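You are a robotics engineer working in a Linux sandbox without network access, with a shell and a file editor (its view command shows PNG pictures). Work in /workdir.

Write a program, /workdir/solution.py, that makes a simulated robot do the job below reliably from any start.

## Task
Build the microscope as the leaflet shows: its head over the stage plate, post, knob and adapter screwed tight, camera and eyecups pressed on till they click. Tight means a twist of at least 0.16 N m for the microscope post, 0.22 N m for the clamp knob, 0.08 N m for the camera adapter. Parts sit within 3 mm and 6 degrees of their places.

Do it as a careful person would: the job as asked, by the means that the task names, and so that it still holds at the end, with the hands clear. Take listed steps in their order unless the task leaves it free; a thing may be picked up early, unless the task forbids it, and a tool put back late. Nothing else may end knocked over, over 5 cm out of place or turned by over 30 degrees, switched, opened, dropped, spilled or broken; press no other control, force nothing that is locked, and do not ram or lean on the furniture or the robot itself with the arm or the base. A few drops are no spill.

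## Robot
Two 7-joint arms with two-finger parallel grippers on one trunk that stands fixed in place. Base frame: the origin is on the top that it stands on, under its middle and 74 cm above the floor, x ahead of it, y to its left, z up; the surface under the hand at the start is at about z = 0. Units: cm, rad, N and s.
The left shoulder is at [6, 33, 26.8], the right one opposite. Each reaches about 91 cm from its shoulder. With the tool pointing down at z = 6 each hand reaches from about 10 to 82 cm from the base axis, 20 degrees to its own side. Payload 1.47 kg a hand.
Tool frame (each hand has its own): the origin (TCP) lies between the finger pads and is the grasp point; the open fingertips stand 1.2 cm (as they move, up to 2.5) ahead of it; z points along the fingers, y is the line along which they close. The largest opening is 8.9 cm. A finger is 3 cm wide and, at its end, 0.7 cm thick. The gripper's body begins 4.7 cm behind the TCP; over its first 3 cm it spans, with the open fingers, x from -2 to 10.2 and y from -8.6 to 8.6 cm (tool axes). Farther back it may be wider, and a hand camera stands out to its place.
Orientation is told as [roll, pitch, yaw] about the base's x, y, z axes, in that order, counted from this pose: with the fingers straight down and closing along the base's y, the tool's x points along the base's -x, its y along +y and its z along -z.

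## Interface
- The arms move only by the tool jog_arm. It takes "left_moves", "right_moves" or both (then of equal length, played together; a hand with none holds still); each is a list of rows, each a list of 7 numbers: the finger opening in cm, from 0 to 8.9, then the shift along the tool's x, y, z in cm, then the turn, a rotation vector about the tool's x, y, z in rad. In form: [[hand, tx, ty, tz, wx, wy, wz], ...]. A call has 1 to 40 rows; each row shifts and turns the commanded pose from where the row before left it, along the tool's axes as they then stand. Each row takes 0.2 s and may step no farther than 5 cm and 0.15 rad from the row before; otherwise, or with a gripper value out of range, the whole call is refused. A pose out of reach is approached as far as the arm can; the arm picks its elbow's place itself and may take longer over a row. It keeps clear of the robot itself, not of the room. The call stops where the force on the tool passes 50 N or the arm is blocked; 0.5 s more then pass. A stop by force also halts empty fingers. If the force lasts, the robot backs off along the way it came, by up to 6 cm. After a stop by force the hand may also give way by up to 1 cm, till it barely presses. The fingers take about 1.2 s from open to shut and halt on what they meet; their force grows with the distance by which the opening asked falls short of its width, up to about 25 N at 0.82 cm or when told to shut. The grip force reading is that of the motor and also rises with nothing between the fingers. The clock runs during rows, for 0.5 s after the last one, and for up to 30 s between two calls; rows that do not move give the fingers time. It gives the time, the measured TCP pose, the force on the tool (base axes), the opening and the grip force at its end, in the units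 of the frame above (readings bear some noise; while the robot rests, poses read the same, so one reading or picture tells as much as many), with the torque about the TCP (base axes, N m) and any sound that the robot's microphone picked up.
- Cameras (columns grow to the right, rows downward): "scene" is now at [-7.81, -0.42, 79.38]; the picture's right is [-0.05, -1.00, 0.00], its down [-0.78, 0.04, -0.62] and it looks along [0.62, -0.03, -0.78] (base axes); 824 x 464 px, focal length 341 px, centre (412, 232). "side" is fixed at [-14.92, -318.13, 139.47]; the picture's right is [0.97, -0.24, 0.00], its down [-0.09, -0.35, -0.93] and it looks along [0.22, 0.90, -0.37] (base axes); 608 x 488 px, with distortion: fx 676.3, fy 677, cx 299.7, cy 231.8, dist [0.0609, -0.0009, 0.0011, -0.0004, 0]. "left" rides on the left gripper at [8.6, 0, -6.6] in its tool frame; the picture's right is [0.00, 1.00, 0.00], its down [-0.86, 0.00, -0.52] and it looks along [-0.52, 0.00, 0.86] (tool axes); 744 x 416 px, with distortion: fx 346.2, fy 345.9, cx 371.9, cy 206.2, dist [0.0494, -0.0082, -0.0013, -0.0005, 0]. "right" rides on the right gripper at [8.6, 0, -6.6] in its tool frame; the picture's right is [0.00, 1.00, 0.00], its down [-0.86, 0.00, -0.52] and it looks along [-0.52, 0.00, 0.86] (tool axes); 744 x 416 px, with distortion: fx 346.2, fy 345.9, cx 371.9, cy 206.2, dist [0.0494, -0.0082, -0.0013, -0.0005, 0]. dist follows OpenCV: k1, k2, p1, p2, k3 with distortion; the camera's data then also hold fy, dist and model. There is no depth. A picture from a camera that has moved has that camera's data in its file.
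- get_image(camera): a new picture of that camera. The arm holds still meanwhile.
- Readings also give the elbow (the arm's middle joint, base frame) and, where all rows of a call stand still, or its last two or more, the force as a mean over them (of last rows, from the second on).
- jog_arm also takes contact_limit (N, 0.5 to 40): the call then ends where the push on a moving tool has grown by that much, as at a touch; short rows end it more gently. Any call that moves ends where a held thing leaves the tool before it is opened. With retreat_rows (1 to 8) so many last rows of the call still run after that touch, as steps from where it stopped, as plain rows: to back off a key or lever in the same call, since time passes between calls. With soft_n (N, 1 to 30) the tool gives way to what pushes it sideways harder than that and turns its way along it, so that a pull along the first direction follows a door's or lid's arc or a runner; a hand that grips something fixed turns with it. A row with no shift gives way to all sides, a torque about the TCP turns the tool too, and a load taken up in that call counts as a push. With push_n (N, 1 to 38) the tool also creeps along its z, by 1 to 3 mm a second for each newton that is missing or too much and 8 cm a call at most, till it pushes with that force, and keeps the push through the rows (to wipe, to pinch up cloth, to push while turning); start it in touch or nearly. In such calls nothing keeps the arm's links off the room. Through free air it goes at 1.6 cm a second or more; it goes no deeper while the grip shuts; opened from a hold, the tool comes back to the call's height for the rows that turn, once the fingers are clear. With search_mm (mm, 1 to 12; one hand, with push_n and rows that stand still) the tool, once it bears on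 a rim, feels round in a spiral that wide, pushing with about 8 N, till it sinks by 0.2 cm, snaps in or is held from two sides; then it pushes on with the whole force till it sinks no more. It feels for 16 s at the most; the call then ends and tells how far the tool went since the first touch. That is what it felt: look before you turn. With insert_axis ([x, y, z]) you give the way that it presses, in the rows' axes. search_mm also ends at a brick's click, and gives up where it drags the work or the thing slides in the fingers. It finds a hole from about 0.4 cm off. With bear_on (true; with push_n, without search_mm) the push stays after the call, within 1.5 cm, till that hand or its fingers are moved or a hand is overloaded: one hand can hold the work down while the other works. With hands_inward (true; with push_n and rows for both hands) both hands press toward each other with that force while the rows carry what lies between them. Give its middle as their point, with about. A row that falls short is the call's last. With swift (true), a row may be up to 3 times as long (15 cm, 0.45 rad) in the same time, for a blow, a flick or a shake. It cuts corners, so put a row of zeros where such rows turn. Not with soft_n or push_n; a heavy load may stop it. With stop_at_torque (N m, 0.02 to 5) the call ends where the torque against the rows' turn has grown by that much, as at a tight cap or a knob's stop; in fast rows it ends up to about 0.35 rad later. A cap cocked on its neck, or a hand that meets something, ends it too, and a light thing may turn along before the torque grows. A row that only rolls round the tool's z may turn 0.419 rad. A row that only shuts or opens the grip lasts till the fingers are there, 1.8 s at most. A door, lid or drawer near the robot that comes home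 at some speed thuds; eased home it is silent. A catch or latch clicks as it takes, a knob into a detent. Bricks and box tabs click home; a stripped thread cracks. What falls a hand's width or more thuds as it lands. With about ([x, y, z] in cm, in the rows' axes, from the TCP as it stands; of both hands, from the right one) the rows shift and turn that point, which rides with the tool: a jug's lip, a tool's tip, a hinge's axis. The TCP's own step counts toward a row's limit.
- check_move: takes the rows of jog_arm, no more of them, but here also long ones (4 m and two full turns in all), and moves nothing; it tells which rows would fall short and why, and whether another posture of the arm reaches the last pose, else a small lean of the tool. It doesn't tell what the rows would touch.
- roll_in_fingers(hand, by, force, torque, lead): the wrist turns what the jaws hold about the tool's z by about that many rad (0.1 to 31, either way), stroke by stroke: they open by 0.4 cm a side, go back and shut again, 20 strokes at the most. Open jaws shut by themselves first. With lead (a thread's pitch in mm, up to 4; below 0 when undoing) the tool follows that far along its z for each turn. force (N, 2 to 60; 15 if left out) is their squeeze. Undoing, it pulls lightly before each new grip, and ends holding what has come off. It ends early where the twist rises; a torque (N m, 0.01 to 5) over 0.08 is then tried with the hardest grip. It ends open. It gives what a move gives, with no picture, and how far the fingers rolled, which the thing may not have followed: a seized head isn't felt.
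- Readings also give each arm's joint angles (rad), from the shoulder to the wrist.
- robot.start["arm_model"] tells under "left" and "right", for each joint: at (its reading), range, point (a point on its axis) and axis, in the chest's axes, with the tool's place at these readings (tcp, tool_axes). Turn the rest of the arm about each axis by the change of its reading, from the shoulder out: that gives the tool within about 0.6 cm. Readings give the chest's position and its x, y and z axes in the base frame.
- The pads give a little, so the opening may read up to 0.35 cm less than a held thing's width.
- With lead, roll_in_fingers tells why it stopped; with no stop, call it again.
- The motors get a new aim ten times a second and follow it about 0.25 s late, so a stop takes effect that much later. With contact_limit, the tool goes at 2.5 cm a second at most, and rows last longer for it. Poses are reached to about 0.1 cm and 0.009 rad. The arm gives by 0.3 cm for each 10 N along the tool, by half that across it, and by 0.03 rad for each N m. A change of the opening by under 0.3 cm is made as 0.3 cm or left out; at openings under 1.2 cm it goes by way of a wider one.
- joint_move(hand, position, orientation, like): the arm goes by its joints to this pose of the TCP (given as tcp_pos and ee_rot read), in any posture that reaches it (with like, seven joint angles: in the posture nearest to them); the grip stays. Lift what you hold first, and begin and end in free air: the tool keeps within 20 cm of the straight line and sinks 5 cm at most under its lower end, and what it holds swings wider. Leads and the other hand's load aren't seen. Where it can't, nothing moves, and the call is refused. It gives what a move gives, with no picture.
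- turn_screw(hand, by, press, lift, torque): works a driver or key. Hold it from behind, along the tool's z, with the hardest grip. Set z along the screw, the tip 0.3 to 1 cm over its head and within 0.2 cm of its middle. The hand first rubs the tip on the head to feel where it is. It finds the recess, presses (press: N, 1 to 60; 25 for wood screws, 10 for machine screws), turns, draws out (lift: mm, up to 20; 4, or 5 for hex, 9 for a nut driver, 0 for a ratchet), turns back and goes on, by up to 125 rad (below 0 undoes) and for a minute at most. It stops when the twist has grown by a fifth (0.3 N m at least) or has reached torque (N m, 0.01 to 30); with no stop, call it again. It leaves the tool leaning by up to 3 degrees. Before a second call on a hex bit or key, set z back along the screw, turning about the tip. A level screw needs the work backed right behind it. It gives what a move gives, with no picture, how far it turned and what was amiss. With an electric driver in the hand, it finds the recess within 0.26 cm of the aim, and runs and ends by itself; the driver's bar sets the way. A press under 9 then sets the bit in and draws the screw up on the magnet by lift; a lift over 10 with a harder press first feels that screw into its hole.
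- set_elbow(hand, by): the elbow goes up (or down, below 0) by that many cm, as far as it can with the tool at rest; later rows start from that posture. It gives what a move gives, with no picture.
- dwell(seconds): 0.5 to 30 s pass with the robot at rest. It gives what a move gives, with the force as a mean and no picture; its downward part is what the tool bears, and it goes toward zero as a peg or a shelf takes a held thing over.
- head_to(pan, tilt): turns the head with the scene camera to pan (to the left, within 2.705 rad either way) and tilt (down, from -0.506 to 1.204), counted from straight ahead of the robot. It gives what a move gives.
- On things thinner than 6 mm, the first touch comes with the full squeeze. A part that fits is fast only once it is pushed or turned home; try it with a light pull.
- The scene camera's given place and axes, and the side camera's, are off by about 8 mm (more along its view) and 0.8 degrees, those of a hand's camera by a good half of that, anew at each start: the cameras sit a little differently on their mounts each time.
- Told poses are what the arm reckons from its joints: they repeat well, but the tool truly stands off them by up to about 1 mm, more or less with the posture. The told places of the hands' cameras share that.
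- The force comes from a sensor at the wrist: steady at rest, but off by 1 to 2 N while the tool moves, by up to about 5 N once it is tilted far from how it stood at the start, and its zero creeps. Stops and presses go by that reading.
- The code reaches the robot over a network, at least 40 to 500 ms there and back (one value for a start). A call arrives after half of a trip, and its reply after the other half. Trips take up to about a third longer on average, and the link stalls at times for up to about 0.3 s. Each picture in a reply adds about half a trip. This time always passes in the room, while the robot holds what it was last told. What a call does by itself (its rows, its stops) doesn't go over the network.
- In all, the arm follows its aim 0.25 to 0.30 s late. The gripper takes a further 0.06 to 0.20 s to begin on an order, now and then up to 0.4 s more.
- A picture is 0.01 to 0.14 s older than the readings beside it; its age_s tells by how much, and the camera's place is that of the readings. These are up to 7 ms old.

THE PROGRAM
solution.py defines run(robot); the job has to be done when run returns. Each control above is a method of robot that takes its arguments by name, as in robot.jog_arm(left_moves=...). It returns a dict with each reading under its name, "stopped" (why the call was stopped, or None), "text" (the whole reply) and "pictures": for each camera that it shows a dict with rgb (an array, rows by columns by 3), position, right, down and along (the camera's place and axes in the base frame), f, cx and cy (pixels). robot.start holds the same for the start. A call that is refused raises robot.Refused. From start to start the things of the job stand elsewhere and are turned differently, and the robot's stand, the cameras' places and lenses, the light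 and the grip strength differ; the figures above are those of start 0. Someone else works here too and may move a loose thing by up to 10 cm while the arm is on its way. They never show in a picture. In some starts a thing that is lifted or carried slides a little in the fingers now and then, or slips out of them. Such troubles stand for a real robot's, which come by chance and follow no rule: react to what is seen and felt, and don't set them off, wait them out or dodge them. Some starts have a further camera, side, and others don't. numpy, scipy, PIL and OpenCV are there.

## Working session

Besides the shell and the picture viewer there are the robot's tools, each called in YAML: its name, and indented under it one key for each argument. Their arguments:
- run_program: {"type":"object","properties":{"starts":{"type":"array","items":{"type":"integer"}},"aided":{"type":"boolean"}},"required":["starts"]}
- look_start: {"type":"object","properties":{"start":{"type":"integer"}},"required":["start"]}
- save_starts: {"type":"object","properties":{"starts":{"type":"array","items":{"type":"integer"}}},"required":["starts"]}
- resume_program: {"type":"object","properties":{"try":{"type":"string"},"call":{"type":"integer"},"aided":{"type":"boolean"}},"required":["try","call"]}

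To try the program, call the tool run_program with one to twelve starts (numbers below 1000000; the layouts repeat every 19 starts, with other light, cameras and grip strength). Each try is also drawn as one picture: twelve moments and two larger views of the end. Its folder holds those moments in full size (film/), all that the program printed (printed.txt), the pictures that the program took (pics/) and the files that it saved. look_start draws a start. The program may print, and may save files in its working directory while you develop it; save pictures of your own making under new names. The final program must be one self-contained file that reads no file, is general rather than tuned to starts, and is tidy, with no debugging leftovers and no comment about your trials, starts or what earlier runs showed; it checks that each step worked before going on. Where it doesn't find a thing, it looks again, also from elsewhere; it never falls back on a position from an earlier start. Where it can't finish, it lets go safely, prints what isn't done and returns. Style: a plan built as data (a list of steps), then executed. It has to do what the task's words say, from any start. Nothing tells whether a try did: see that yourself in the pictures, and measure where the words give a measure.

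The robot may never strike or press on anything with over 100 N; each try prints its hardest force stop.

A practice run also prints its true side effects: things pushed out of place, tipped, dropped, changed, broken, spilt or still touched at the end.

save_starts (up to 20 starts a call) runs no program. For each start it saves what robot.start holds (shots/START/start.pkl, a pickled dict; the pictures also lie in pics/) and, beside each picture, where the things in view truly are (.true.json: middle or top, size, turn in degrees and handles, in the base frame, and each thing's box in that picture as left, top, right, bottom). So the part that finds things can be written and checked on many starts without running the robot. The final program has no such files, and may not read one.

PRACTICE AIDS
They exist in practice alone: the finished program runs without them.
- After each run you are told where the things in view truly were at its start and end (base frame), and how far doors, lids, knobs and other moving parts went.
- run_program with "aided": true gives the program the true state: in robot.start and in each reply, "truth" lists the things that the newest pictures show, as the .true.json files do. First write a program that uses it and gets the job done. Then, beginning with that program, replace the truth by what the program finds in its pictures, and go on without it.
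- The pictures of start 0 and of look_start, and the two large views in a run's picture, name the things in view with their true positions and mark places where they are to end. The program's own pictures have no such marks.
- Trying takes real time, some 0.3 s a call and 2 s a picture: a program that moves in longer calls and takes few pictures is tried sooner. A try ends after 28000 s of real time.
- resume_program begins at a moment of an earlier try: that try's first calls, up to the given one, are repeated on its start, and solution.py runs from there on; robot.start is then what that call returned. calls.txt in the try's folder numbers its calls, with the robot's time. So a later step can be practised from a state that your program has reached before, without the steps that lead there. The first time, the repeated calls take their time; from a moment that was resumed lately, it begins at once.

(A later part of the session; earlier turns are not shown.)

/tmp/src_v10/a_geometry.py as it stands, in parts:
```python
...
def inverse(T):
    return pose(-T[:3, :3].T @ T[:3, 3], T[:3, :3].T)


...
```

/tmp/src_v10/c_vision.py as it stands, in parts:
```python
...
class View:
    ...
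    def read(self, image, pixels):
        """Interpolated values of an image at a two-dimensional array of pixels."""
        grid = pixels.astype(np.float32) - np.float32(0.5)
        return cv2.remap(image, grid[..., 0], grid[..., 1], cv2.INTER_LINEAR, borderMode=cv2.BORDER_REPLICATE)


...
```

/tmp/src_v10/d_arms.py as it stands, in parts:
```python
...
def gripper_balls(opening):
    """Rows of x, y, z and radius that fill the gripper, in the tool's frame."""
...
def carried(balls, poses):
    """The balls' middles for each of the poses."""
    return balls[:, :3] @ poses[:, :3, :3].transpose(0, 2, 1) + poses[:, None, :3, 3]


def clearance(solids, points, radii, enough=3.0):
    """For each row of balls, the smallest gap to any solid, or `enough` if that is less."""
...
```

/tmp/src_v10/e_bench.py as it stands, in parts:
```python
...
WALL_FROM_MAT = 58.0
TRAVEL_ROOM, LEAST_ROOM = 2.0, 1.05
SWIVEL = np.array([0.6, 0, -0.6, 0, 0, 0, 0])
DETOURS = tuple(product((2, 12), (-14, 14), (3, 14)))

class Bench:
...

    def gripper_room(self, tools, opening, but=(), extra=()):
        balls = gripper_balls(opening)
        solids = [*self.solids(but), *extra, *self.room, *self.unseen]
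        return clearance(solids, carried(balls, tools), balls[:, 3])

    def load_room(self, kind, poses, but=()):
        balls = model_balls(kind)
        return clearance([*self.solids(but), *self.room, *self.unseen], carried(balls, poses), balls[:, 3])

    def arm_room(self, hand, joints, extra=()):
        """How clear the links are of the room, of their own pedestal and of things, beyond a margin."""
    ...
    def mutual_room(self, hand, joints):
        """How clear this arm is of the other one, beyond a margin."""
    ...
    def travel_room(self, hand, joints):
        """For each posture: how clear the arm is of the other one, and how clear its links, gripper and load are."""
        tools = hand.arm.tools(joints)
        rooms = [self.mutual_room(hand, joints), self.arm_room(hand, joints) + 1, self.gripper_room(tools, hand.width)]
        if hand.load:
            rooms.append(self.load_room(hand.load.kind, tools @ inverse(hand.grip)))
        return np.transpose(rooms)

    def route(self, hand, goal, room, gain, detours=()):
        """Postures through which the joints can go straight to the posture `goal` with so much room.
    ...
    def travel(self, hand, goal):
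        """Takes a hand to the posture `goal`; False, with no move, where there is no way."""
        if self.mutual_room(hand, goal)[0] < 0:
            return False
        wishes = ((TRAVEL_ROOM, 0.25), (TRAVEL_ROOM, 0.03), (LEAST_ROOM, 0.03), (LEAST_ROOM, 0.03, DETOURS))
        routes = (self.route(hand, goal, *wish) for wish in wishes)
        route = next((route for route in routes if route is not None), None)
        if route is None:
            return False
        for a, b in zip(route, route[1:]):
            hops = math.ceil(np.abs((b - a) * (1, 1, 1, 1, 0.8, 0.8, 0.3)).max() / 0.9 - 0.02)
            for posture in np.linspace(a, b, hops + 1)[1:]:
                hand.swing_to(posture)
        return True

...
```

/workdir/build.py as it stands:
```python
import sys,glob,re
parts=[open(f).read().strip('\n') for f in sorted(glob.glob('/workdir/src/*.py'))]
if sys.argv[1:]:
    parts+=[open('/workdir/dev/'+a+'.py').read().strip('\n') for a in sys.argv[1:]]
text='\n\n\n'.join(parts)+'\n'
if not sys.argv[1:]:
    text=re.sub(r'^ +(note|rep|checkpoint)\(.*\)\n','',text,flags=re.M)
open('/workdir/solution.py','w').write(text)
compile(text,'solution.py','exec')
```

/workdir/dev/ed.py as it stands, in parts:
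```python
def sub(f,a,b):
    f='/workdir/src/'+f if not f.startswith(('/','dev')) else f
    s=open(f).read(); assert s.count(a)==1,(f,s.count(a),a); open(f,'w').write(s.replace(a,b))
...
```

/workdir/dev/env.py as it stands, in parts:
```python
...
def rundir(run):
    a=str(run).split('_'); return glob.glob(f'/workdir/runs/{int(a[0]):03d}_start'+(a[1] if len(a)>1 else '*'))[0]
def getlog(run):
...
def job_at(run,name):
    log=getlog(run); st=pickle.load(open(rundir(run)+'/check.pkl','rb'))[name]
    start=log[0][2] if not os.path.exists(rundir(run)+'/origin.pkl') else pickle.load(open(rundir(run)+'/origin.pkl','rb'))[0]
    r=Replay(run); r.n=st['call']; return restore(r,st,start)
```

```bash
cd /workdir && grep -n "load_room" -r dev/*.py | grep -v main_resume | cut -c1-150; cat src/g_grips.py
```

```text
dev/t28.py:40:        if (low[:,2]-bench.ground(low[:,:2])).min()<0.25 and bench.load_room(th.kind,th.T[None],[th])[0]>-0.25: break

# ---------------------------------------------------------------- grips

SPREADS = (1.4, 0.8)
APPROACH = 7.0
LIFT = 5.0
REGRIP_COST, SPARE_COST = 2.5, 6.0
SLACK = 0.4  # a part may be let go this far over the ground, where the fingers come down first
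GIVE = {'eyecup': 1.0}  # rubber is squeezed by only so much; crushed flat, it jumps away as it springs back
LAMP_BEAM = unit((0.63, 0, -0.77))


@dataclass(frozen=True, eq=False)
class Grip:
    """The tool's pose in a part's frame, the part's width there, and how little the grip is liked.

    `roll` is the turn about the part's own axis that the closing fingers will take out.
    """
    T: np.ndarray
    width: float
    cost: float
    roll: float = 0.0

    @property
    def closed(self):
        return Grip(turned(-Z * self.roll) @ self.T, self.width, self.cost)

    @property
    def axial(self):
        return self.T[2, 2] < -0.999


def pinch(width, lean, corner, x, z, cost=0.0, frame=np.eye(4)):
    """The two grips, camera ahead and behind, whose fingers lean from the z axis of a frame in the part by `lean`.

    They close along the frame's y. The point of the fingertips' edge that is `corner` off its middle (above 0: the
    upper side) lies at x and z.
    """
    T = frame @ pose((x, 0, z), spin(Y * lean) @ TOOL_DOWN) @ pose((-corner, 0, -fingertip(width)))
    return [Grip(T @ turned(Z * flip), width, cost) for flip in (0, PI)]


def round_grips(width, tip, low, leans, liked=0.0):
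    """Grips on a round part from straight above, tips at height `tip`, and leaning, their low corner at `low`."""
    return [pinch(width, 0, 0, 0, tip, liked)[0],
            *(grip for lean in leans
              for grip in pinch(width, lean, -1.5, max(0.25, 1.4 - 1.7 * lean), low, 0.3 + lean))]


def lamp_grips():
    """From above on the head and slanted on the foot, for the socket; the others free a lamp from a tight place."""
    grips = pinch(1.8, 0, 0, 1.9, 5.2, 1.0)
    for side in (turned(Z * PI / 2), turned(-Z * PI / 2)):
        for lean, z in ((0.5, 2.5), (0.65, 2.8), (0.8, 3.1), (0.95, 3.3)):
            grips += pinch(1.17, lean, 1.5, -0.42, z, 1.5 * abs(lean - 0.8), side)
        for x, shallow in ((-0.42, 1.0), (-0.15, 2.0), (0.18, 4.0)):
            for lean, corner, z, cost in ((1.0, 1.5, 1.6, 1), (1.3, 1.5, 3.3, 0), (1.3, 1.5, 1.8, 1),
                                          (PI / 2, 0, 2.1, 0), (PI / 2, 0, 3.3, 0.5), (PI / 2, 0, 0.3, 1),
                                          (1.85, -1.5, 0.6, 0), (1.85, -1.5, 1.9, 0.5),
                                          (2.2, -1.5, 0.9, 0.5), (2.2, -1.5, 2.2, 1)):
                grips += pinch(1.17, lean, corner, x, z, shallow + cost, side)
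        for lean, corner, z in ((1.2, 1.5, 7.0), (PI / 2, 0, 6.0), (1.95, -1.5, 5.0)):
            grips += pinch(3.35, lean, corner, -0.45, z, 4.0, pose(X * 1.42) @ side)
    for lean, z in ((0.8, 3.1), (1.1, 3.3), (1.4, 3.3)):
        grips += pinch(1.17, lean, 1.5, -0.42, z, 3.0, turned(Z * PI))
    for up in (Y, -Y):
        head = pose((1.61, 0, 6.66), np.c_[np.cross(LAMP_BEAM, up), LAMP_BEAM, up])
        for outward in (0, 0.7):
            for z, cost in ((-0.55, 3.0), (-0.3, 5.0)):
                grips += pinch(2.58, 0, 0, outward * up[1], z, cost, head)
    return grips


def focus_arm_grips():
    """Across the focus knobs, from the collar to the block's front, across the block's top, and across the collar."""
    grips = pinch(3.8, 0, 0, 3.25, 5.05, 3.0)
    for lean in (0, -0.3, 0.3, -0.6, 0.6):
        sin, cos, cost = math.sin(lean), math.cos(lean), 2 * abs(lean)
        grips += pinch(7.26, lean, 0, 3.25 - 1.5 * sin, 3.3 - 1.5 * cos, cost)
        grips += pinch(6.82, lean, 0, -1.3 * sin, 4.3 - 1.3 * cos, 1.0 + cost, pose(X * 1.45, spin(Z * PI / 2)))
    return grips + pinch(3.94, 0, 0, -0.3, 3.0, 3.0) + pinch(3.94, -0.5, 0, 0.1, 3.3, 3.0)


GRIPS = {
    'stage plate': [pinch(5.8, 0, 0, 0, 0.38)[0], *pinch(5.8, 0.2, -1.5, 1.2, 0.12, 2.0)],
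    'lamp': lamp_grips(),
    'post': [pinch(2.49, 0, 0, 0, 13.6)[0],
             *(grip for lean in (0.75, 0.9, 1.05, 1.2) for deep, cost in ((1.4, 0), (1.05, 1.0))
               for grip in pinch(2.49, lean, 1.5, -deep, 10.5, cost + abs(lean - 0.9)))],
    'sleeve': [pinch(3.34, 0, 0, 0, 8.0, 1.0)[0],
               *(grip for lean in (0.65, 0.8, 1.0, 1.2)
                 for grip in pinch(3.34, lean, 0, -1.3 * math.sin(lean), 8.6 - 1.3 * math.cos(lean), lean))],
    'focus arm': focus_arm_grips(),
    'knob': round_grips(3.56, 0.4, 0.15, (0.25, 0.5, 0.8)),
    'head': [grip for lean in (0, -0.25, -0.5) for grip in pinch(5.8, lean, 0, -0.6, 5.4, 2 * abs(lean))],
    'adapter': round_grips(3.4, 0.6, 0.3, (0.25, 0.5, 0.8)),
    'camera': round_grips(3.94, 0.7, 0.4, (0.25, 0.5, 0.8)),
    'eyepiece': round_grips(3.08, 2.1, 2.0, (0.5, 0.65, 0.8, 0.95, 1.1), 1.0),
    'eyecup': [pinch(3.44, 0, 0, 0, 0.2, 1.0)[0],
               *(grip for lean in (0.5, 0.65, 0.8, 0.95, 1.1)
                 for grip in pinch(3.44, lean, -1.5, 0, 0.15, 0.3 + lean))],
}


# Where else the fingers can close on a part: its width, a point between the pads, the way they close, and the roll.
SITES = {
    'stage plate': [(5.8, 0.4 * Z, Y, 0)],
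    'lamp': [*((1.17 * (math.cos(roll) + abs(math.sin(roll))), z * Z, spin(Z * roll) @ way, roll)
               for z in (0.8, 2.6) for way in (X, Y) for roll in (-0.56, -0.28, 0, 0.28, 0.56)),
             *((1.76, (1.95, 0, 6.25), spin(LAMP_BEAM * k * PI / 6) @ Y, 0) for k in range(6))],
    'post': [(2.49, z * Z, Y, 0) for z in (5.0, 8.4, 12.0)],
    'sleeve': [(3.34, z * Z, Y, 0) for z in (3.0, 5.5, 8.0)],
    'focus arm': [(7.26, (3.25, 0, 3.3), Y, 0), (6.85, (1.45, 0, 4.0), X, 0), (6.0, (2.8, 0, 3.0), Z, 0),
                  (3.94, (0, 0, 3.0), Y, 0), (6.78, (8.42, 0, 0.9), Y, 0)],
    'knob': [(3.56, 0.9 * Z, Y, 0)],
    'head': [*((5.8, (x, 0, z), Y, 0) for x in (-1.8, 0.3) for z in (5.3, 7.5)),
             (5.02, 2 * Z, X, 0), (5.02, 2 * Z, Y, 0),
             *((3.6, apply(BRIDGE, y * Y), BRIDGE[:3, 0], 0) for y in (-3.2, 3.2))],
    'adapter': [(3.4, 1.45 * Z, Y, 0)],
    'camera': [(3.94, 1.85 * Z, Y, 0)],
    'eyepiece': [(3.08, 3.0 * Z, Y, 0)],
    'eyecup': [(3.44, 0.74 * Z, Y, 0)],
}


def alike(kind, T):
    """The poses in which a part looks the same as at T."""
    return np.array([T @ turned(Z * yaw) for yaw in (np.arange(24) * PI / 12 if kind in ROUND else [0.0])])


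def backed(tools, distance):
    return tools @ pose((0, 0, -distance))


@cache
def spare_grips(kind):
    """Grips from all sides, for a part that lies awkwardly."""
    found = []
    for width, at, closing, roll in SITES[kind]:
        grips = []
        for lean, flip, x in product(np.arange(16) * PI / 8, (0, PI), (-1, 0, 1)):
            site = pose(at, swing(Y, closing) @ spin(Y * lean) @ spin(Z * flip))
            cost = SPARE_COST + abs(x) + 3 * abs(roll)
            grips += [Grip(site @ pose((x, 0, depth - fingertip(width))), width, cost + shallow, roll)
                      for depth, shallow in ((0.3, 3.0), (0.8, 1.0), (1.5, 0.0))]
        tools, balls = np.array([grip.T for grip in grips]), gripper_balls(width)
        room = np.min([clearance(MODELS[kind], carried(balls, backed(tools, distance)), balls[:, 3], 0.0)
                       for distance in (0, 1.5, 3)], 0)
        found += [grip for grip, free in zip(grips, room > -0.08) if free]
    return found


@dataclass
class Access:
    """For each of several tool poses: its cost, the opening to come and go with, and the postures short of it."""
    cost: np.ndarray
    opening: np.ndarray
    open_joints: np.ndarray
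    shut_joints: np.ndarray


def access(bench, hands, tools, width, lead, but):
    """How each hand gets at tool poses: with open fingers along the tool, and with a part along the vector `lead`."""
    def least_room(poses, opening):
        return bench.gripper_room(np.concatenate(poses), opening, but).reshape(len(poses), -1).min(0)

    openings = np.minimum(width + np.array(SPREADS), WIDE_OPEN)
    index = np.flatnonzero(tools[:, 2, 2] < 0.1)
    index = index[least_room([tools[index]], width) > -0.06] if len(index) else index
    opening = np.zeros(len(tools))
    results = [Access(np.full(len(tools), np.inf), opening, *np.zeros((2, len(tools), 7))) for _ in hands]
    if len(index):
        near = tools[index]
        opened = np.array([least_room([backed(near, d) for d in (0, 1, 2.2, 4, APPROACH)], o) for o in openings])
        stops = np.linspace(0 * lead, lead, 3 + int(np.linalg.norm(lead) / 2.5))
        shut = least_room([shifted(near, stop) for stop in stops], width)
        ends = np.minimum(least_room([backed(near, APPROACH)], openings[0]), least_room([shifted(near, lead)], width))
        squeeze = np.where(opened > 0.03, 1.5 * ramp(opened, 0.8, 0.03) + np.array([[0], [0.7]]), np.inf)
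        tight = squeeze.min(0) + 2 * ramp(shut, 0.1, -0.06) + ramp(ends, 2, 0.7)
        opening[index] = openings[squeeze.argmin(0)]
        free = np.isfinite(tight) & (shut > -0.06) & (ends > 0.7)
        index, tight = index[free], tight[free]
    for hand, result in zip(hands, results) if len(index) else ():
        joints, cost = bench.postures(hand, tools[index])
        result.open_joints[index], open_cost = bench.postures(hand, backed(tools[index], APPROACH), joints)
        result.shut_joints[index], shut_cost = bench.postures(hand, shifted(tools[index], lead), joints)
        result.cost[index] = tight + np.max([cost, open_cost, shut_cost], 0)
    return results


def grip_costs(bench, kind, poses, lead, grips, but):
    """The cost of holding a part at each of the poses, as an array over grips, hands and poses."""
    variants = np.concatenate([alike(kind, T) for T in poses])
    costs, widths = np.zeros((len(grips), 2, len(poses))), np.array([grip.width for grip in grips])
    for width in np.unique(widths):
        same = np.flatnonzero(widths == width)
        results = access(bench, bench.hands, np.concatenate([variants @ grips[i].T for i in same]), width, lead, but)
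        for h, result in enumerate(results):
            costs[same, h] = result.cost.reshape(len(same), len(poses), -1).min(-1)
    return costs + np.array([grip.cost / 2 for grip in grips])[:, None, None]


def free_poses(bench, thing, rest, spot_count=12):
    """Poses on level ground, with room around them, at which a part can be put down; and how cramped each is."""
    kind, mat, base = thing.kind, bench.one('mat'), bench.one('base')
    solids = bench.solids([thing, mat, base]) + base.solids()[1:]
    spots = apply(mat.T, [(x, y, 0) for x in np.arange(-16.5, 13, 1.5) for y in np.arange(-45, 46, 1.5)])[:, :2]
    around = spots[:, None] + 2.9 * np.array([(1, 1), (1, -1), (-1, 1), (-1, -1)])
    spots = np.c_[spots, bench.ground(spots)][np.ptp(bench.ground(around), axis=1) == 0]
    room = clearance(solids, (spots + 0.3 * Z)[:, None], np.zeros(1), 9.0)
    worth, poses = np.where(room > 3, room - 0.08 * np.linalg.norm(spots[:, :2] - (50, 0), axis=1), -np.inf), []
    for stop in thing.stops[1:]:  # a part that keeps being put down is tried elsewhere
        worth[np.linalg.norm(spots - Thing(kind, stop).middle(), axis=1) < 5] = -np.inf
    while spot_count and np.isfinite(worth).any():
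        spot, spot_count = spots[worth.argmax()], spot_count - 1
        worth[np.linalg.norm(spots - spot, axis=1) < 6] = -np.inf
        poses += [pose(spot) @ turned(Z * yaw) @ rest
                  for yaw in ([0.0] if kind in ROUND and abs(rest[2, 2]) > 0.99 else np.arange(12) * PI / 6)]
    poses, balls = np.reshape(poses, (-1, 4, 4)), model_balls(kind)
    footprints = carried(balls, poses)[..., :2]
    heights = np.concatenate([bench.ground(footprints + 0.9 * np.array(d)) for d in ((1, 1), (-1, -1))], 1)
    room = clearance(solids, carried(balls, poses), balls[:, 3], 5.0)
    fits = (np.ptp(heights, axis=1) == 0) & (room > 0.9)
    return poses[fits], 2 * ramp(room[fits], 5, 0.9)


@dataclass
class Leg:
    """A leg of a part's way: the hand and grip that take it, and the pose that it is brought to, in a seat or free."""
    cost: float
    thing: Thing
    hand: Hand = None
    grip: Grip = None
    T: np.ndarray = None
    in_seat: bool = False


def way_out(thing):
    """The straight way on which a part is lifted from where it is."""
    return thing.T[:3, 2] * (thing.sunk + 1.5) if thing.sunk else LIFT * Z


def taking_costs(bench, thing, but=(), spare=False):
    """The cost of taking a part from where it is, as an array over its usual or its spare grips, and hands."""
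    grips = spare_grips(thing.kind) if spare else GRIPS[thing.kind]
    failures = np.array([[thing.failed.count((hand, grip)) for hand in bench.hands] for grip in grips])
    return grip_costs(bench, thing.kind, [thing.T], way_out(thing), grips, [thing, *but])[..., 0] + failures ** 2


def best_leg(bench, thing, costs, poses, seat_count):
    """The leg of least cost, from an array over the usual grips, hands and poses; the first poses are in the seat."""
    grip, hand, index = np.unravel_index(costs.argmin(), costs.shape)
    return Leg(costs.min(), thing, bench.hands[hand], GRIPS[thing.kind][grip], poses[index], index < seat_count)


def fit_for(kind, rest, grips, taking):
    """The indices of the few grips with which each hand can best both take a part and put it down at a rest."""
    tools = alike(kind, rest) @ np.array([grip.closed.T for grip in grips])[:, None]

    def stays_clear(index):
        balls = gripper_balls(grips[index].width + SPREADS[-1])
        return (carried(balls, tools[index])[..., 2] - balls[:, 3]).min(1).max() > 0

    return sorted({index for costs in taking.T + 12 * ramp(tools[..., 2, 2].min(1), -0.7, 0)
                   for index in islice(filter(stays_clear, np.argsort(costs)[:np.isfinite(costs).sum()]), 4)})


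def legs_aside(bench, thing, grips, taking):
    """Legs that put a part down at a free place, lying as usefully as the grips allow; the best first."""
    for rest in useful_rests(thing):
        rest = shifted(rest, SLACK * Z)
        used = fit_for(thing.kind, rest, grips, taking)
        poses, cramped = free_poses(bench, thing, rest) if used else ((), ())
        if len(poses):
            there = grip_costs(bench, thing.kind, poses, LIFT * Z, [grips[i].closed for i in used], [thing])
            costs = taking[used, :, None] + there + cramped + REGRIP_COST
            for i, hand, index in zip(*np.unravel_index(np.argsort(costs, None)[:8], costs.shape)):
                if np.isfinite(costs[i, hand, index]):
                    yield Leg(costs[i, hand, index], thing, bench.hands[hand], grips[used[i]], poses[index])


def leg_aside(bench, thing, spare=False):
    grips = spare_grips(thing.kind) if spare else GRIPS[thing.kind]
    return next(legs_aside(bench, thing, grips, taking_costs(bench, thing, spare=spare)), Leg(np.inf, thing))


def leg_to_a_stop(bench, thing, leaving, seat_stops):
    """The first leg of the best way to the seat on which a part is put down for new grips.

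    `leaving` holds the cost of each usual grip and hand at the seat.
    """
    grips, taking, rest = GRIPS[thing.kind], taking_costs(bench, thing), useful_rests(thing)[0]
    poses, cramped = free_poses(bench, thing, rest)
    poses, cramped = [*seat_stops, *poses], np.r_[np.ones(len(seat_stops)), cramped] + REGRIP_COST
    if not np.isfinite(taking).any() or not poses:
        return Leg(np.inf, thing)
    liked = [i for i, grip in enumerate(grips) if grip.cost <= 1 and grip.T[2, 2] < -0.5]
    used = sorted({*fit_for(thing.kind, rest, grips, taking), *liked})
    there = np.full((*taking.shape, len(poses)), np.inf)
    there[used] = grip_costs(bench, thing.kind, poses, LIFT * Z, [grips[i] for i in used], [thing])
    exits = leaving
    for _ in range(3):
        onward = there + cramped + (there + exits[..., None]).min((0, 1))
        exits = np.minimum(leaving, onward.min(-1))
    return best_leg(bench, thing, taking[..., None] + onward, poses, len(seat_stops))


def leg_to_hold(bench, things, axial):
    """The best hand and grip for holding one of the things where it is."""
    legs = []
    for thing in things:
        costs = taking_costs(bench, thing)
        costs[[axial and not grip.axial for grip in GRIPS[thing.kind]]] = np.inf
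        legs.append(best_leg(bench, thing, costs[..., None], [thing.T], 1))
    return min(legs, key=lambda leg: leg.cost)


def leg_to_make_room(bench, things, spare=False):
    """The best leg that moves a loose part out of the fingers' way to the things; its cost is net of the gain."""
    hindered = min(20.0, *(taking_costs(bench, thing, spare=spare).min() for thing in things))
    legs = [Leg(np.inf, things[0])]
    for thing in things if hindered > 5 else ():
        for other in bench.loose():
            if other is not thing and np.linalg.norm(other.middle() - thing.middle()) < 17:
                gain = hindered - taking_costs(bench, thing, [other], spare).min()
                if gain > 3:
                    legs.append(leg_aside(bench, other))
                    legs[-1].cost -= gain + REGRIP_COST
    return min(legs, key=lambda leg: leg.cost)


def next_leg(bench, things, goal, lead, axial):
    """The next leg in bringing one of the things to a seat; with `axial`, the last grip must lie along its axis.

    The more awkward the plain ways are, the more kinds of way are weighed.
    """
    def best():
        return min(legs, key=lambda leg: leg.cost)

    kind = things[0].kind
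    leaving = grip_costs(bench, kind, [goal], lead, GRIPS[kind], things)[..., 0]
    leaving[[axial and not grip.axial for grip in GRIPS[kind]]] = np.inf
    legs = [best_leg(bench, thing, (taking_costs(bench, thing) + leaving)[..., None], [goal], 1) for thing in things]
    if best().cost > 7:
        clearing = leg_to_make_room(bench, things)
        if clearing.cost < 0:
            return clearing
        seat_stops = [goal @ turned(Z * k * PI / 2) for k in (1, 2, 3) if kind == 'lamp']
        legs += [leg_to_a_stop(bench, thing, leaving, seat_stops) for thing in things]
    if best().cost > 18 and np.isfinite(leaving).any():
        legs += [leg_aside(bench, thing, spare=True) for thing in things]
        for leg in legs[-len(things):]:
            leg.cost += leaving.min() + 2 * REGRIP_COST
    return best() if best().cost < np.inf else leg_to_make_room(bench, things, spare=True)
```

```bash
cd /workdir && python3 - <<'E'
exec(open('/workdir/dev/ed.py').read())
f='e_bench.py'
sub(f,"TRAVEL_ROOM, LEAST_ROOM = 2.0, 1.05\n","TRAVEL_ROOM, LEAST_ROOM = 2.0, 1.05\nAMPLE_ROOM = (TRAVEL_ROOM, TRAVEL_ROOM, 4.5, 4.5)  # for the other arm, the links, the gripper and the load\n")
sub(f,"""    def gripper_room(self, tools, opening, but=(), extra=()):
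        balls = gripper_balls(opening)
        solids = [*self.solids(but), *extra, *self.room, *self.unseen]
        return clearance(solids, carried(balls, tools), balls[:, 3])
""","""    def gripper_room(self, tools, opening, but=(), enough=3.0):
        balls = gripper_balls(opening)
        return clearance([*self.solids(but), *self.room, *self.unseen], carried(balls, tools), balls[:, 3], enough)
""")
sub(f,"carried(balls, poses), balls[:, 3])\n\n    def arm_room","carried(balls, poses), balls[:, 3], 5.0)\n\n    def arm_room")
sub(f,"""        rooms = [self.mutual_room(hand, joints), self.arm_room(hand, joints) + 1, self.gripper_room(tools, hand.width)]
        if hand.load:
            rooms.append(self.load_room(hand.load.kind, tools @ inverse(hand.grip)))
        return np.transpose(rooms)
""","""        gripper = self.gripper_room(tools, hand.width, enough=5.0)
        load = self.load_room(hand.load.kind, tools @ inverse(hand.grip)) if hand.load else gripper
        return np.c_[self.mutual_room(hand, joints), self.arm_room(hand, joints) + 1, gripper, load]
""")
sub(f,"""        wishes = ((TRAVEL_ROOM, 0.25), (TRAVEL_ROOM, 0.03), (LEAST_ROOM, 0.03), (LEAST_ROOM, 0.03, DETOURS))
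""","""        wishes = ((AMPLE_ROOM, 0.25), (TRAVEL_ROOM, 0.25), (TRAVEL_ROOM, 0.03), (LEAST_ROOM, 0.03),
                  (LEAST_ROOM, 0.03, DETOURS))
""")
sub(f,"(1, 1, 1, 1, 0.8, 0.8, 0.3)).max() / 0.9 - 0.02)","(1, 1, 1, 1, 0.8, 0.8, 0.4)).max() / 0.65 - 0.02)")
E
cat > dev/t62.py <<'E'
"""replays the travels of a recorded run through the present router: which wish serves, hops, time"""
from env import *
import time
run=sys.argv[1]; log=getlog(run); checks=pickle.load(open(rundir(run)+'/check.pkl','rb'))
stat=[]
for name,st in checks.items():
    if 'hover' in name: continue
    job=job_at(run,name); b=job.bench
    n=st['call']; 
    # travels after the checkpoint until the first grip
    k=n+1; 
    while k<len(log) and k<n+14:
        nm,a,rep=log[k]
        if nm=='joint_move':
            j=k
            while log[j+1][0]=='joint_move' and log[j+1][1]['hand']==a['hand']: j+=1
            hand=[h for h in job.hands if h.side==a['hand']][0]
            prev=next(l[2] for l in reversed(log[:k]) if isinstance(l[2],dict))
            hand.readings.update(prev); goal=np.array(log[j][1]['like']); t=time.time()
            for w,wish in enumerate(((AMPLE_ROOM, 0.25), (TRAVEL_ROOM, 0.25), (TRAVEL_ROOM, 0.03), (LEAST_ROOM, 0.03))):
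                r=b.route(hand,goal,*wish)
                if r is not None: break
            stat.append((w,None if r is None else len(r)-1,j-k+1,time.time()-t)); k=j
        elif nm=='jog_arm' and len(a.get('left_moves',a.get('right_moves')))>1: break
        k+=1
print(' '.join(f'{w}/{l}/{o}/{t:.1f}' for w,l,o,t in stat))
E
python3 dev/t62.py 43_135; python3 dev/t62.py 43_131;  python3 dev/t62.py 43_133
```

```text
0/1/1/0.1 0/1/2/0.1 0/1/1/0.1 0/1/1/0.0 0/1/2/0.0 0/1/2/0.0 0/1/2/0.1 0/1/1/0.0 0/1/1/0.0 0/2/3/0.2 0/1/1/0.1 0/1/2/0.1 0/1/1/0.0 0/1/1/0.0 0/2/3/0.1 0/1/1/0.0 0/1/1/0.0 0/1/2/0.0 0/1/1/0.0 0/1/1/0.0 0/1/1/0.0
0/1/2/0.1 0/1/1/0.0 0/1/1/0.0 0/1/1/0.0 0/1/2/0.1 0/1/2/0.0 0/1/1/0.1 0/1/1/0.0 0/2/2/0.0 0/2/1/0.1 0/1/1/0.0 0/1/1/0.0 0/1/1/0.0 0/1/2/0.1 0/1/1/0.0 0/1/1/0.1 0/1/1/0.0 0/1/2/0.0 0/1/1/0.0 0/1/1/0.0 0/1/1/0.0 0/1/1/0.0 0/1/2/0.0 0/1/2/0.1 0/1/1/0.1 0/1/1/0.0 0/1/2/0.0 0/1/2/0.1 0/2/1/0.1 0/1/1/0.0 0/2/1/0.1 0/1/1/0.0 0/2/1/0.1 0/2/1/0.1 0/1/1/0.0 0/2/1/0.1 0/1/1/0.0 0/1/1/0.0 0/1/1/0.0 0/1/1/0.0 0/2/1/0.1 0/2/1/0.1 0/1/1/0.0 0/1/1/0.0 0/2/3/0.5 0/2/1/0.4 0/2/2/0.1 0/1/1/0.0 0/2/1/0.1 0/2/1/0.1 0/1/1/0.0 0/2/1/0.1 0/1/2/0.1 0/1/2/0.1 0/1/2/0.0 0/1/2/0.0 0/1/1/0.0 0/2/3/0.6 0/1/1/0.0 1/2/1/1.0 0/2/4/0.1 0/1/2/0.1 0/1/2/0.1Traceback (most recent call last):
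  File "/workdir/dev/t62.py", line 16, in <module>
    while log[j+1][0]=='joint_move' and log[j+1][1]['hand']==a['hand']: j+=1
          ~~~^^^^^
IndexError: list index out of range
```

```bash
cd /workdir && python3 build.py rec
```

```text
(no output)
```

run_program:
  starts: [135,136,138,139,140,141]
  aided: true

```text
start 135: the program ran to its end; ended at 1474 s after 709 calls; force stops 0; side effects: none; picture: runs/044_start135/film.png
truly, at the start (base frame, cm): stage plate middle [63.6, 40.8, 0.4], turned -37.0 degrees; spot lamp middle [68.2, -22.1, 0.8], turned 145.0 degrees; spot lamp middle [66.4, -12.6, 1.4], turned 153.0 degrees; spacer sleeve middle [61.5, -13.5, 6.2], turned 90.0 degrees; focus arm middle [45.9, -13.5, 3.7], turned 90.0 degrees; microscope head middle [44.0, -25.3, 6.6], turned -17.0 degrees; eyepiece middle [41.5, 21.5, 3.2], turned 90.0 degrees; eyepiece middle [48.0, 21.5, 3.2], turned 90.0 degrees; microscope post middle [51.3, 15.1, 2.4], turned 90.0 degrees; clamp knob middle [42.2, 37.4, 1.0], turned -158.0 degrees; eyecup middle [54.7, 21.5, 1.5], turned 90.0 degrees; eyecup middle [62.5, 21.0, 1.5], turned 121.0 degrees; camera adapter middle [59.6, 28.2, 2.6], turned 66.0 degrees; microscope camera middle [43.3, 27.9, 2.6], turned -70.0 degrees; microscope base middle [51.5, 2.0, 2.2], turned 90.0 degrees; work tray middle [51.5, 2.0, 1.1], turned 90.0 degrees
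truly, at the end (base frame, cm): stage plate middle [51.9, 2.0, 2.7], turned 8.0 degrees; spot lamp middle [52.0, 6.9, 6.1], turned -90.0 degrees; spot lamp middle [51.9, -3.0, 6.1], turned 90.0 degrees; spacer sleeve middle [43.6, 2.0, 7.8], turned 102.0 degrees; focus arm middle [48.4, 2.0, 16.3], turned 90.0 degrees; microscope head middle [54.2, 2.0, 17.0], turned 91.0 degrees; eyepiece middle [59.3, -1.0, 22.3], turned -153.0 degrees; eyepiece middle [59.4, 5.2, 22.4], turned 139.0 degrees; microscope post middle [43.6, 2.0, 11.4], turned 92.0 degrees; clamp knob middle [43.6, 2.0, 20.2], turned -158.0 degrees; eyecup middle [61.2, -1.0, 24.2], turned 72.0 degrees; eyecup middle [61.4, 5.2, 24.1], turned 113.0 degrees; camera adapter middle [52.0, 2.0, 21.8], turned 111.0 degrees; microscope camera middle [52.0, 2.0, 24.8], turned -40.0 degrees
The microscope is built.
cpu 179

start 136: the program ran to its end; ended at 1536 s after 689 calls; force stops 0; side effects: none; picture: runs/044_start136/film.png
truly, at the start (base frame, cm): stage plate middle [29.9, 30.9, 0.4], turned 142.0 degrees; spot lamp middle [54.2, -29.8, 1.6], turned 82.0 degrees; spot lamp middle [70.1, -20.8, 0.8], turned 1.0 degrees; spacer sleeve middle [61.2, -14.5, 6.2], turned 48.0 degrees; focus arm middle [45.9, -13.5, 3.7], turned 90.0 degrees; microscope head middle [41.7, -26.6, 6.6], turned 4.0 degrees; eyepiece middle [41.5, 21.5, 3.2], turned 90.0 degrees; eyepiece middle [48.0, 21.5, 3.2], turned 90.0 degrees; microscope post middle [51.3, 15.2, 2.4], turned 90.0 degrees; clamp knob middle [70.4, 19.9, 1.0], turned 26.0 degrees; eyecup middle [53.3, 21.5, 1.5], turned 86.0 degrees; eyecup middle [61.5, 21.5, 1.5], turned 90.0 degrees; camera adapter middle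 [47.0, 38.3, 1.9], turned -86.0 degrees; microscope camera middle [70.3, -2.3, 1.9], turned -92.0 degrees; microscope base middle [51.5, 2.0, 2.2], turned 90.0 degrees; work tray middle [51.5, 2.0, 1.1], turned 90.0 degrees
truly, at the end (base frame, cm): stage plate middle [52.0, 2.1, 2.7], turned 112.0 degrees; spot lamp middle [52.0, -2.9, 6.1], turned 90.0 degrees; spot lamp middle [52.1, 7.0, 6.1], turned -90.0 degrees; spacer sleeve middle [43.7, 2.1, 7.8], turned 78.0 degrees; focus arm middle [48.5, 2.1, 16.3], turned 90.0 degrees; microscope head middle [54.2, 2.1, 17.0], turned 90.0 degrees; eyepiece middle [59.3, -1.0, 22.3], turned -179.0 degrees; eyepiece middle [59.3, 5.2, 22.3], turned 142.0 degrees; clamp knob middle [43.6, 2.1, 20.2], turned -1.0 degrees; eyecup middle [61.2, -1.0, 24.2], turned 101.0 degrees; eyecup middle [61.2, 5.2, 24.2], turned 90.0 degrees; camera adapter middle [52.0, 2.1, 21.8], turned -86.0 degrees; microscope camera middle [52.0, 2.1, 24.8], turned -107.0 degrees
The microscope is built.
cpu 167

start 138: the program ran to its end; ended at 1660 s after 731 calls; force stops 0; side effects: none; picture: runs/044_start138/film.png
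truly, at the start (base frame, cm): stage plate middle [39.9, 20.4, 1.1], turned -103.0 degrees; spot lamp middle [62.9, -23.4, 1.5], turned 15.0 degrees; spot lamp middle [67.0, -29.9, 1.2], turned 105.0 degrees; spacer sleeve middle [57.8, -22.1, 6.2], turned -29.0 degrees; focus arm middle [45.9, -23.5, 3.7], turned 90.0 degrees; microscope head middle [39.1, -37.5, 6.6], turned -87.0 degrees; eyepiece middle [39.7, 12.3, 3.2], turned 140.0 degrees; eyepiece middle [48.0, 11.5, 3.2], turned 90.0 degrees; microscope post middle [51.3, 5.1, 2.4], turned 90.0 degrees; clamp knob middle [51.5, 31.1, 1.0], turned -125.0 degrees; eyecup middle [54.7, 11.5, 1.5], turned 90.0 degrees; eyecup middle [61.5, 11.5, 1.5], turned 90.0 degrees; camera adapter middle [68.8, -7.0, 1.9], turned 100.0 degrees; microscope camera middle [60.1, 25.0, 2.4], turned -21.0 degrees; microscope base middle [51.5, -8.0, 2.2], turned 90.0 degrees; microscope leaflet middle [23.2, 0.3, 13.3], turned 89.0 degrees
truly, at the end (base frame, cm): stage plate middle [52.0, -8.0, 2.7], turned -134.0 degrees; spot lamp middle [52.0, -13.0, 6.1], turned 90.0 degrees; spot lamp middle [52.1, -3.1, 6.1], turned -90.0 degrees; spacer sleeve middle [43.6, -7.9, 7.8], turned -9.0 degrees; focus arm middle [48.5, -7.9, 16.3], turned 91.0 degrees; microscope head middle [54.2, -7.9, 17.0], turned 90.0 degrees; eyepiece middle [59.3, -11.0, 22.4], turned -75.0 degrees; eyepiece middle [59.3, -4.8, 22.3], turned 101.0 degrees; microscope post middle [43.6, -8.0, 11.4], turned 69.0 degrees; clamp knob middle [43.6, -8.0, 20.2], turned -177.0 degrees; eyecup middle [61.2, -11.0, 24.2], turned 115.0 degrees; eyecup middle [61.1, -4.8, 24.2], turned 85.0 degrees; camera adapter middle [51.9, -7.9, 21.8], turned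 102.0 degrees; microscope camera middle [51.9, -7.9, 24.8], turned -157.0 degrees
The microscope is built.
cpu 224

start 139: the program ran to its end; ended at 1530 s after 680 calls; force stops 0; side effects: none; picture: runs/044_start139/film.png
truly, at the start (base frame, cm): stage plate middle [36.4, 35.7, 0.8], turned -66.0 degrees; spot lamp middle [65.3, -16.3, 1.5], turned -21.0 degrees; spot lamp middle [66.6, 3.8, 1.3], turned -59.0 degrees; spacer sleeve middle [61.5, -13.5, 6.2], turned 90.0 degrees; focus arm middle [45.9, -13.5, 3.7], turned 90.0 degrees; microscope head middle [50.4, -25.9, 6.6], turned -18.0 degrees; eyepiece middle [41.5, 21.5, 3.2], turned 90.0 degrees; eyepiece middle [48.0, 21.5, 3.2], turned 90.0 degrees; microscope post middle [51.2, 15.2, 2.4], turned 90.0 degrees; clamp knob middle [65.4, 38.6, 1.0], turned -1.0 degrees; eyecup middle [54.5, 22.8, 1.5], turned -133.0 degrees; eyecup middle [61.5, 21.5, 1.5], turned 90.0 degrees; camera adapter middle [69.7, 24.8, 1.9], turned 149.0 degrees; microscope camera middle [53.0, 33.2, 2.6], turned -1.0 degrees; microscope leaflet middle [20.6, -3.3, 13.3], turned 88.0 degrees; microscope base middle [51.5, 2.0, 2.2], turned 90.0 degrees
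truly, at the end (base frame, cm): stage plate middle [52.0, 2.0, 2.7], turned -66.0 degrees; spot lamp middle [52.0, -2.9, 6.1], turned 90.0 degrees; spot lamp middle [52.1, 7.0, 6.1], turned -90.0 degrees; spacer sleeve middle [43.6, 2.0, 7.8], turned -42.0 degrees; focus arm middle [48.5, 2.1, 16.3], turned 90.0 degrees; microscope head middle [54.2, 2.1, 17.0], turned 90.0 degrees; eyepiece middle [59.4, -1.0, 22.3], turned -157.0 degrees; eyepiece middle [59.4, 5.2, 22.4], turned 141.0 degrees; microscope post middle [43.6, 2.0, 11.4], turned -52.0 degrees; clamp knob middle [43.6, 2.0, 20.2], turned -25.0 degrees; eyecup middle [61.4, 5.2, 24.1], turned -125.0 degrees; eyecup middle [61.2, -1.0, 24.2], turned 71.0 degrees; camera adapter middle [52.0, 2.1, 21.8], turned 135.0 degrees; microscope camera middle [52.0, 2.1, 24.8], turned -43.0 degrees
The microscope is built.
cpu 208

start 140: the program ran to its end; ended at 1462 s after 711 calls; force stops 0; side effects: none; picture: runs/044_start140/film.png
truly, at the start (base frame, cm): stage plate middle [47.3, 37.9, 0.4], turned -98.0 degrees; spot lamp middle [63.4, -21.3, 1.5], turned 102.0 degrees; spot lamp middle [69.4, -1.5, 0.8], turned -135.0 degrees; spacer sleeve middle [62.7, -10.9, 6.2], turned -154.0 degrees; focus arm middle [45.9, -13.5, 3.7], turned 90.0 degrees; microscope head middle [41.2, -27.5, 6.6], turned 158.0 degrees; eyepiece middle [41.5, 21.5, 3.2], turned 90.0 degrees; eyepiece middle [48.0, 21.5, 3.2], turned 90.0 degrees; microscope post middle [51.3, 15.1, 2.4], turned 90.0 degrees; clamp knob middle [57.2, 35.0, 1.4], turned -129.0 degrees; eyecup middle [54.7, 21.5, 1.5], turned 90.0 degrees; eyecup middle [63.0, 20.5, 1.5], turned -145.0 degrees; camera adapter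 middle [69.4, 14.4, 1.9], turned 167.0 degrees; microscope camera middle [67.5, 33.2, 2.3], turned -13.0 degrees; microscope leaflet middle [21.0, -2.6, 13.3], turned 93.0 degrees; microscope base middle [51.5, 2.0, 2.2], turned 90.0 degrees
truly, at the end (base frame, cm): stage plate middle [52.1, 2.0, 2.7], turned -99.0 degrees; spot lamp middle [52.0, -3.0, 6.1], turned 90.0 degrees; spot lamp middle [52.1, 6.9, 6.1], turned -90.0 degrees; spacer sleeve middle [43.7, 2.0, 7.8], turned -123.0 degrees; focus arm middle [48.5, 2.0, 16.3], turned 90.0 degrees; microscope head middle [54.3, 2.1, 17.0], turned 89.0 degrees; eyepiece middle [59.3, -1.1, 22.3], turned -159.0 degrees; eyepiece middle [59.5, 5.1, 22.4], turned 143.0 degrees; microscope post middle [43.6, 2.0, 11.4], turned 175.0 degrees; clamp knob middle [43.6, 2.0, 20.2], turned 87.0 degrees; eyecup middle [61.4, 5.1, 24.2], turned 87.0 degrees; eyecup middle [61.2, -1.1, 24.2], turned -175.0 degrees; camera adapter middle [52.0, 2.1, 21.8], turned 102.0 degrees; microscope camera middle [52.0, 2.1, 24.8], turned -23.0 degrees
The microscope is built.
cpu 170

start 141: the program ran to its end; ended at 1609 s after 684 calls; force stops 0; side effects: none; picture: runs/044_start141/film.png
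truly, at the start (base frame, cm): stage plate middle [52.1, 19.9, 1.1], turned -20.0 degrees; spot lamp middle [59.9, -34.3, 1.5], turned -35.0 degrees; spot lamp middle [70.0, -37.5, 0.8], turned 152.0 degrees; spacer sleeve middle [58.3, -21.7, 6.2], turned 92.0 degrees; focus arm middle [45.9, -23.5, 3.7], turned 90.0 degrees; microscope head middle [42.5, -39.9, 6.6], turned 5.0 degrees; eyepiece middle [42.7, 10.2, 3.2], turned -34.0 degrees; eyepiece middle [48.0, 11.5, 3.2], turned 90.0 degrees; microscope post middle [51.3, 5.1, 2.4], turned 90.0 degrees; clamp knob middle [44.4, 25.7, 1.3], turned 175.0 degrees; eyecup middle [54.7, 11.5, 1.5], turned 90.0 degrees; eyecup middle [61.5, 11.5, 1.5], turned 90.0 degrees; camera adapter middle [65.9, -9.4, 2.6], turned 90.0 degrees; microscope camera middle [65.9, 20.9, 2.6], turned 25.0 degrees; microscope leaflet middle [21.3, -6.0, 13.3], turned 93.0 degrees; microscope base middle [51.5, -8.0, 2.2], turned 90.0 degrees
truly, at the end (base frame, cm): stage plate middle [52.0, -8.0, 2.7], turned -49.0 degrees; spot lamp middle [52.1, -3.1, 6.1], turned -90.0 degrees; spot lamp middle [52.1, -13.0, 6.1], turned 90.0 degrees; spacer sleeve middle [43.7, -8.0, 7.8], turned 137.0 degrees; focus arm middle [48.5, -8.0, 16.3], turned 90.0 degrees; microscope head middle [54.2, -8.1, 17.0], turned 90.0 degrees; eyepiece middle [59.3, -11.2, 22.3], turned -3.0 degrees; eyepiece middle [59.3, -5.0, 22.3], turned 100.0 degrees; microscope post middle [43.7, -8.0, 11.4], turned -19.0 degrees; clamp knob middle [43.7, -8.0, 20.2], turned 24.0 degrees; eyecup middle [61.2, -5.0, 24.2], turned 89.0 degrees; eyecup middle [61.2, -11.2, 24.2], turned 116.0 degrees; camera adapter middle [52.0, -8.1, 21.8], turned 15.0 degrees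; microscope camera middle [52.0, -8.1, 24.8], turned -6.0 degrees
The microscope is built.
cpu 171
```

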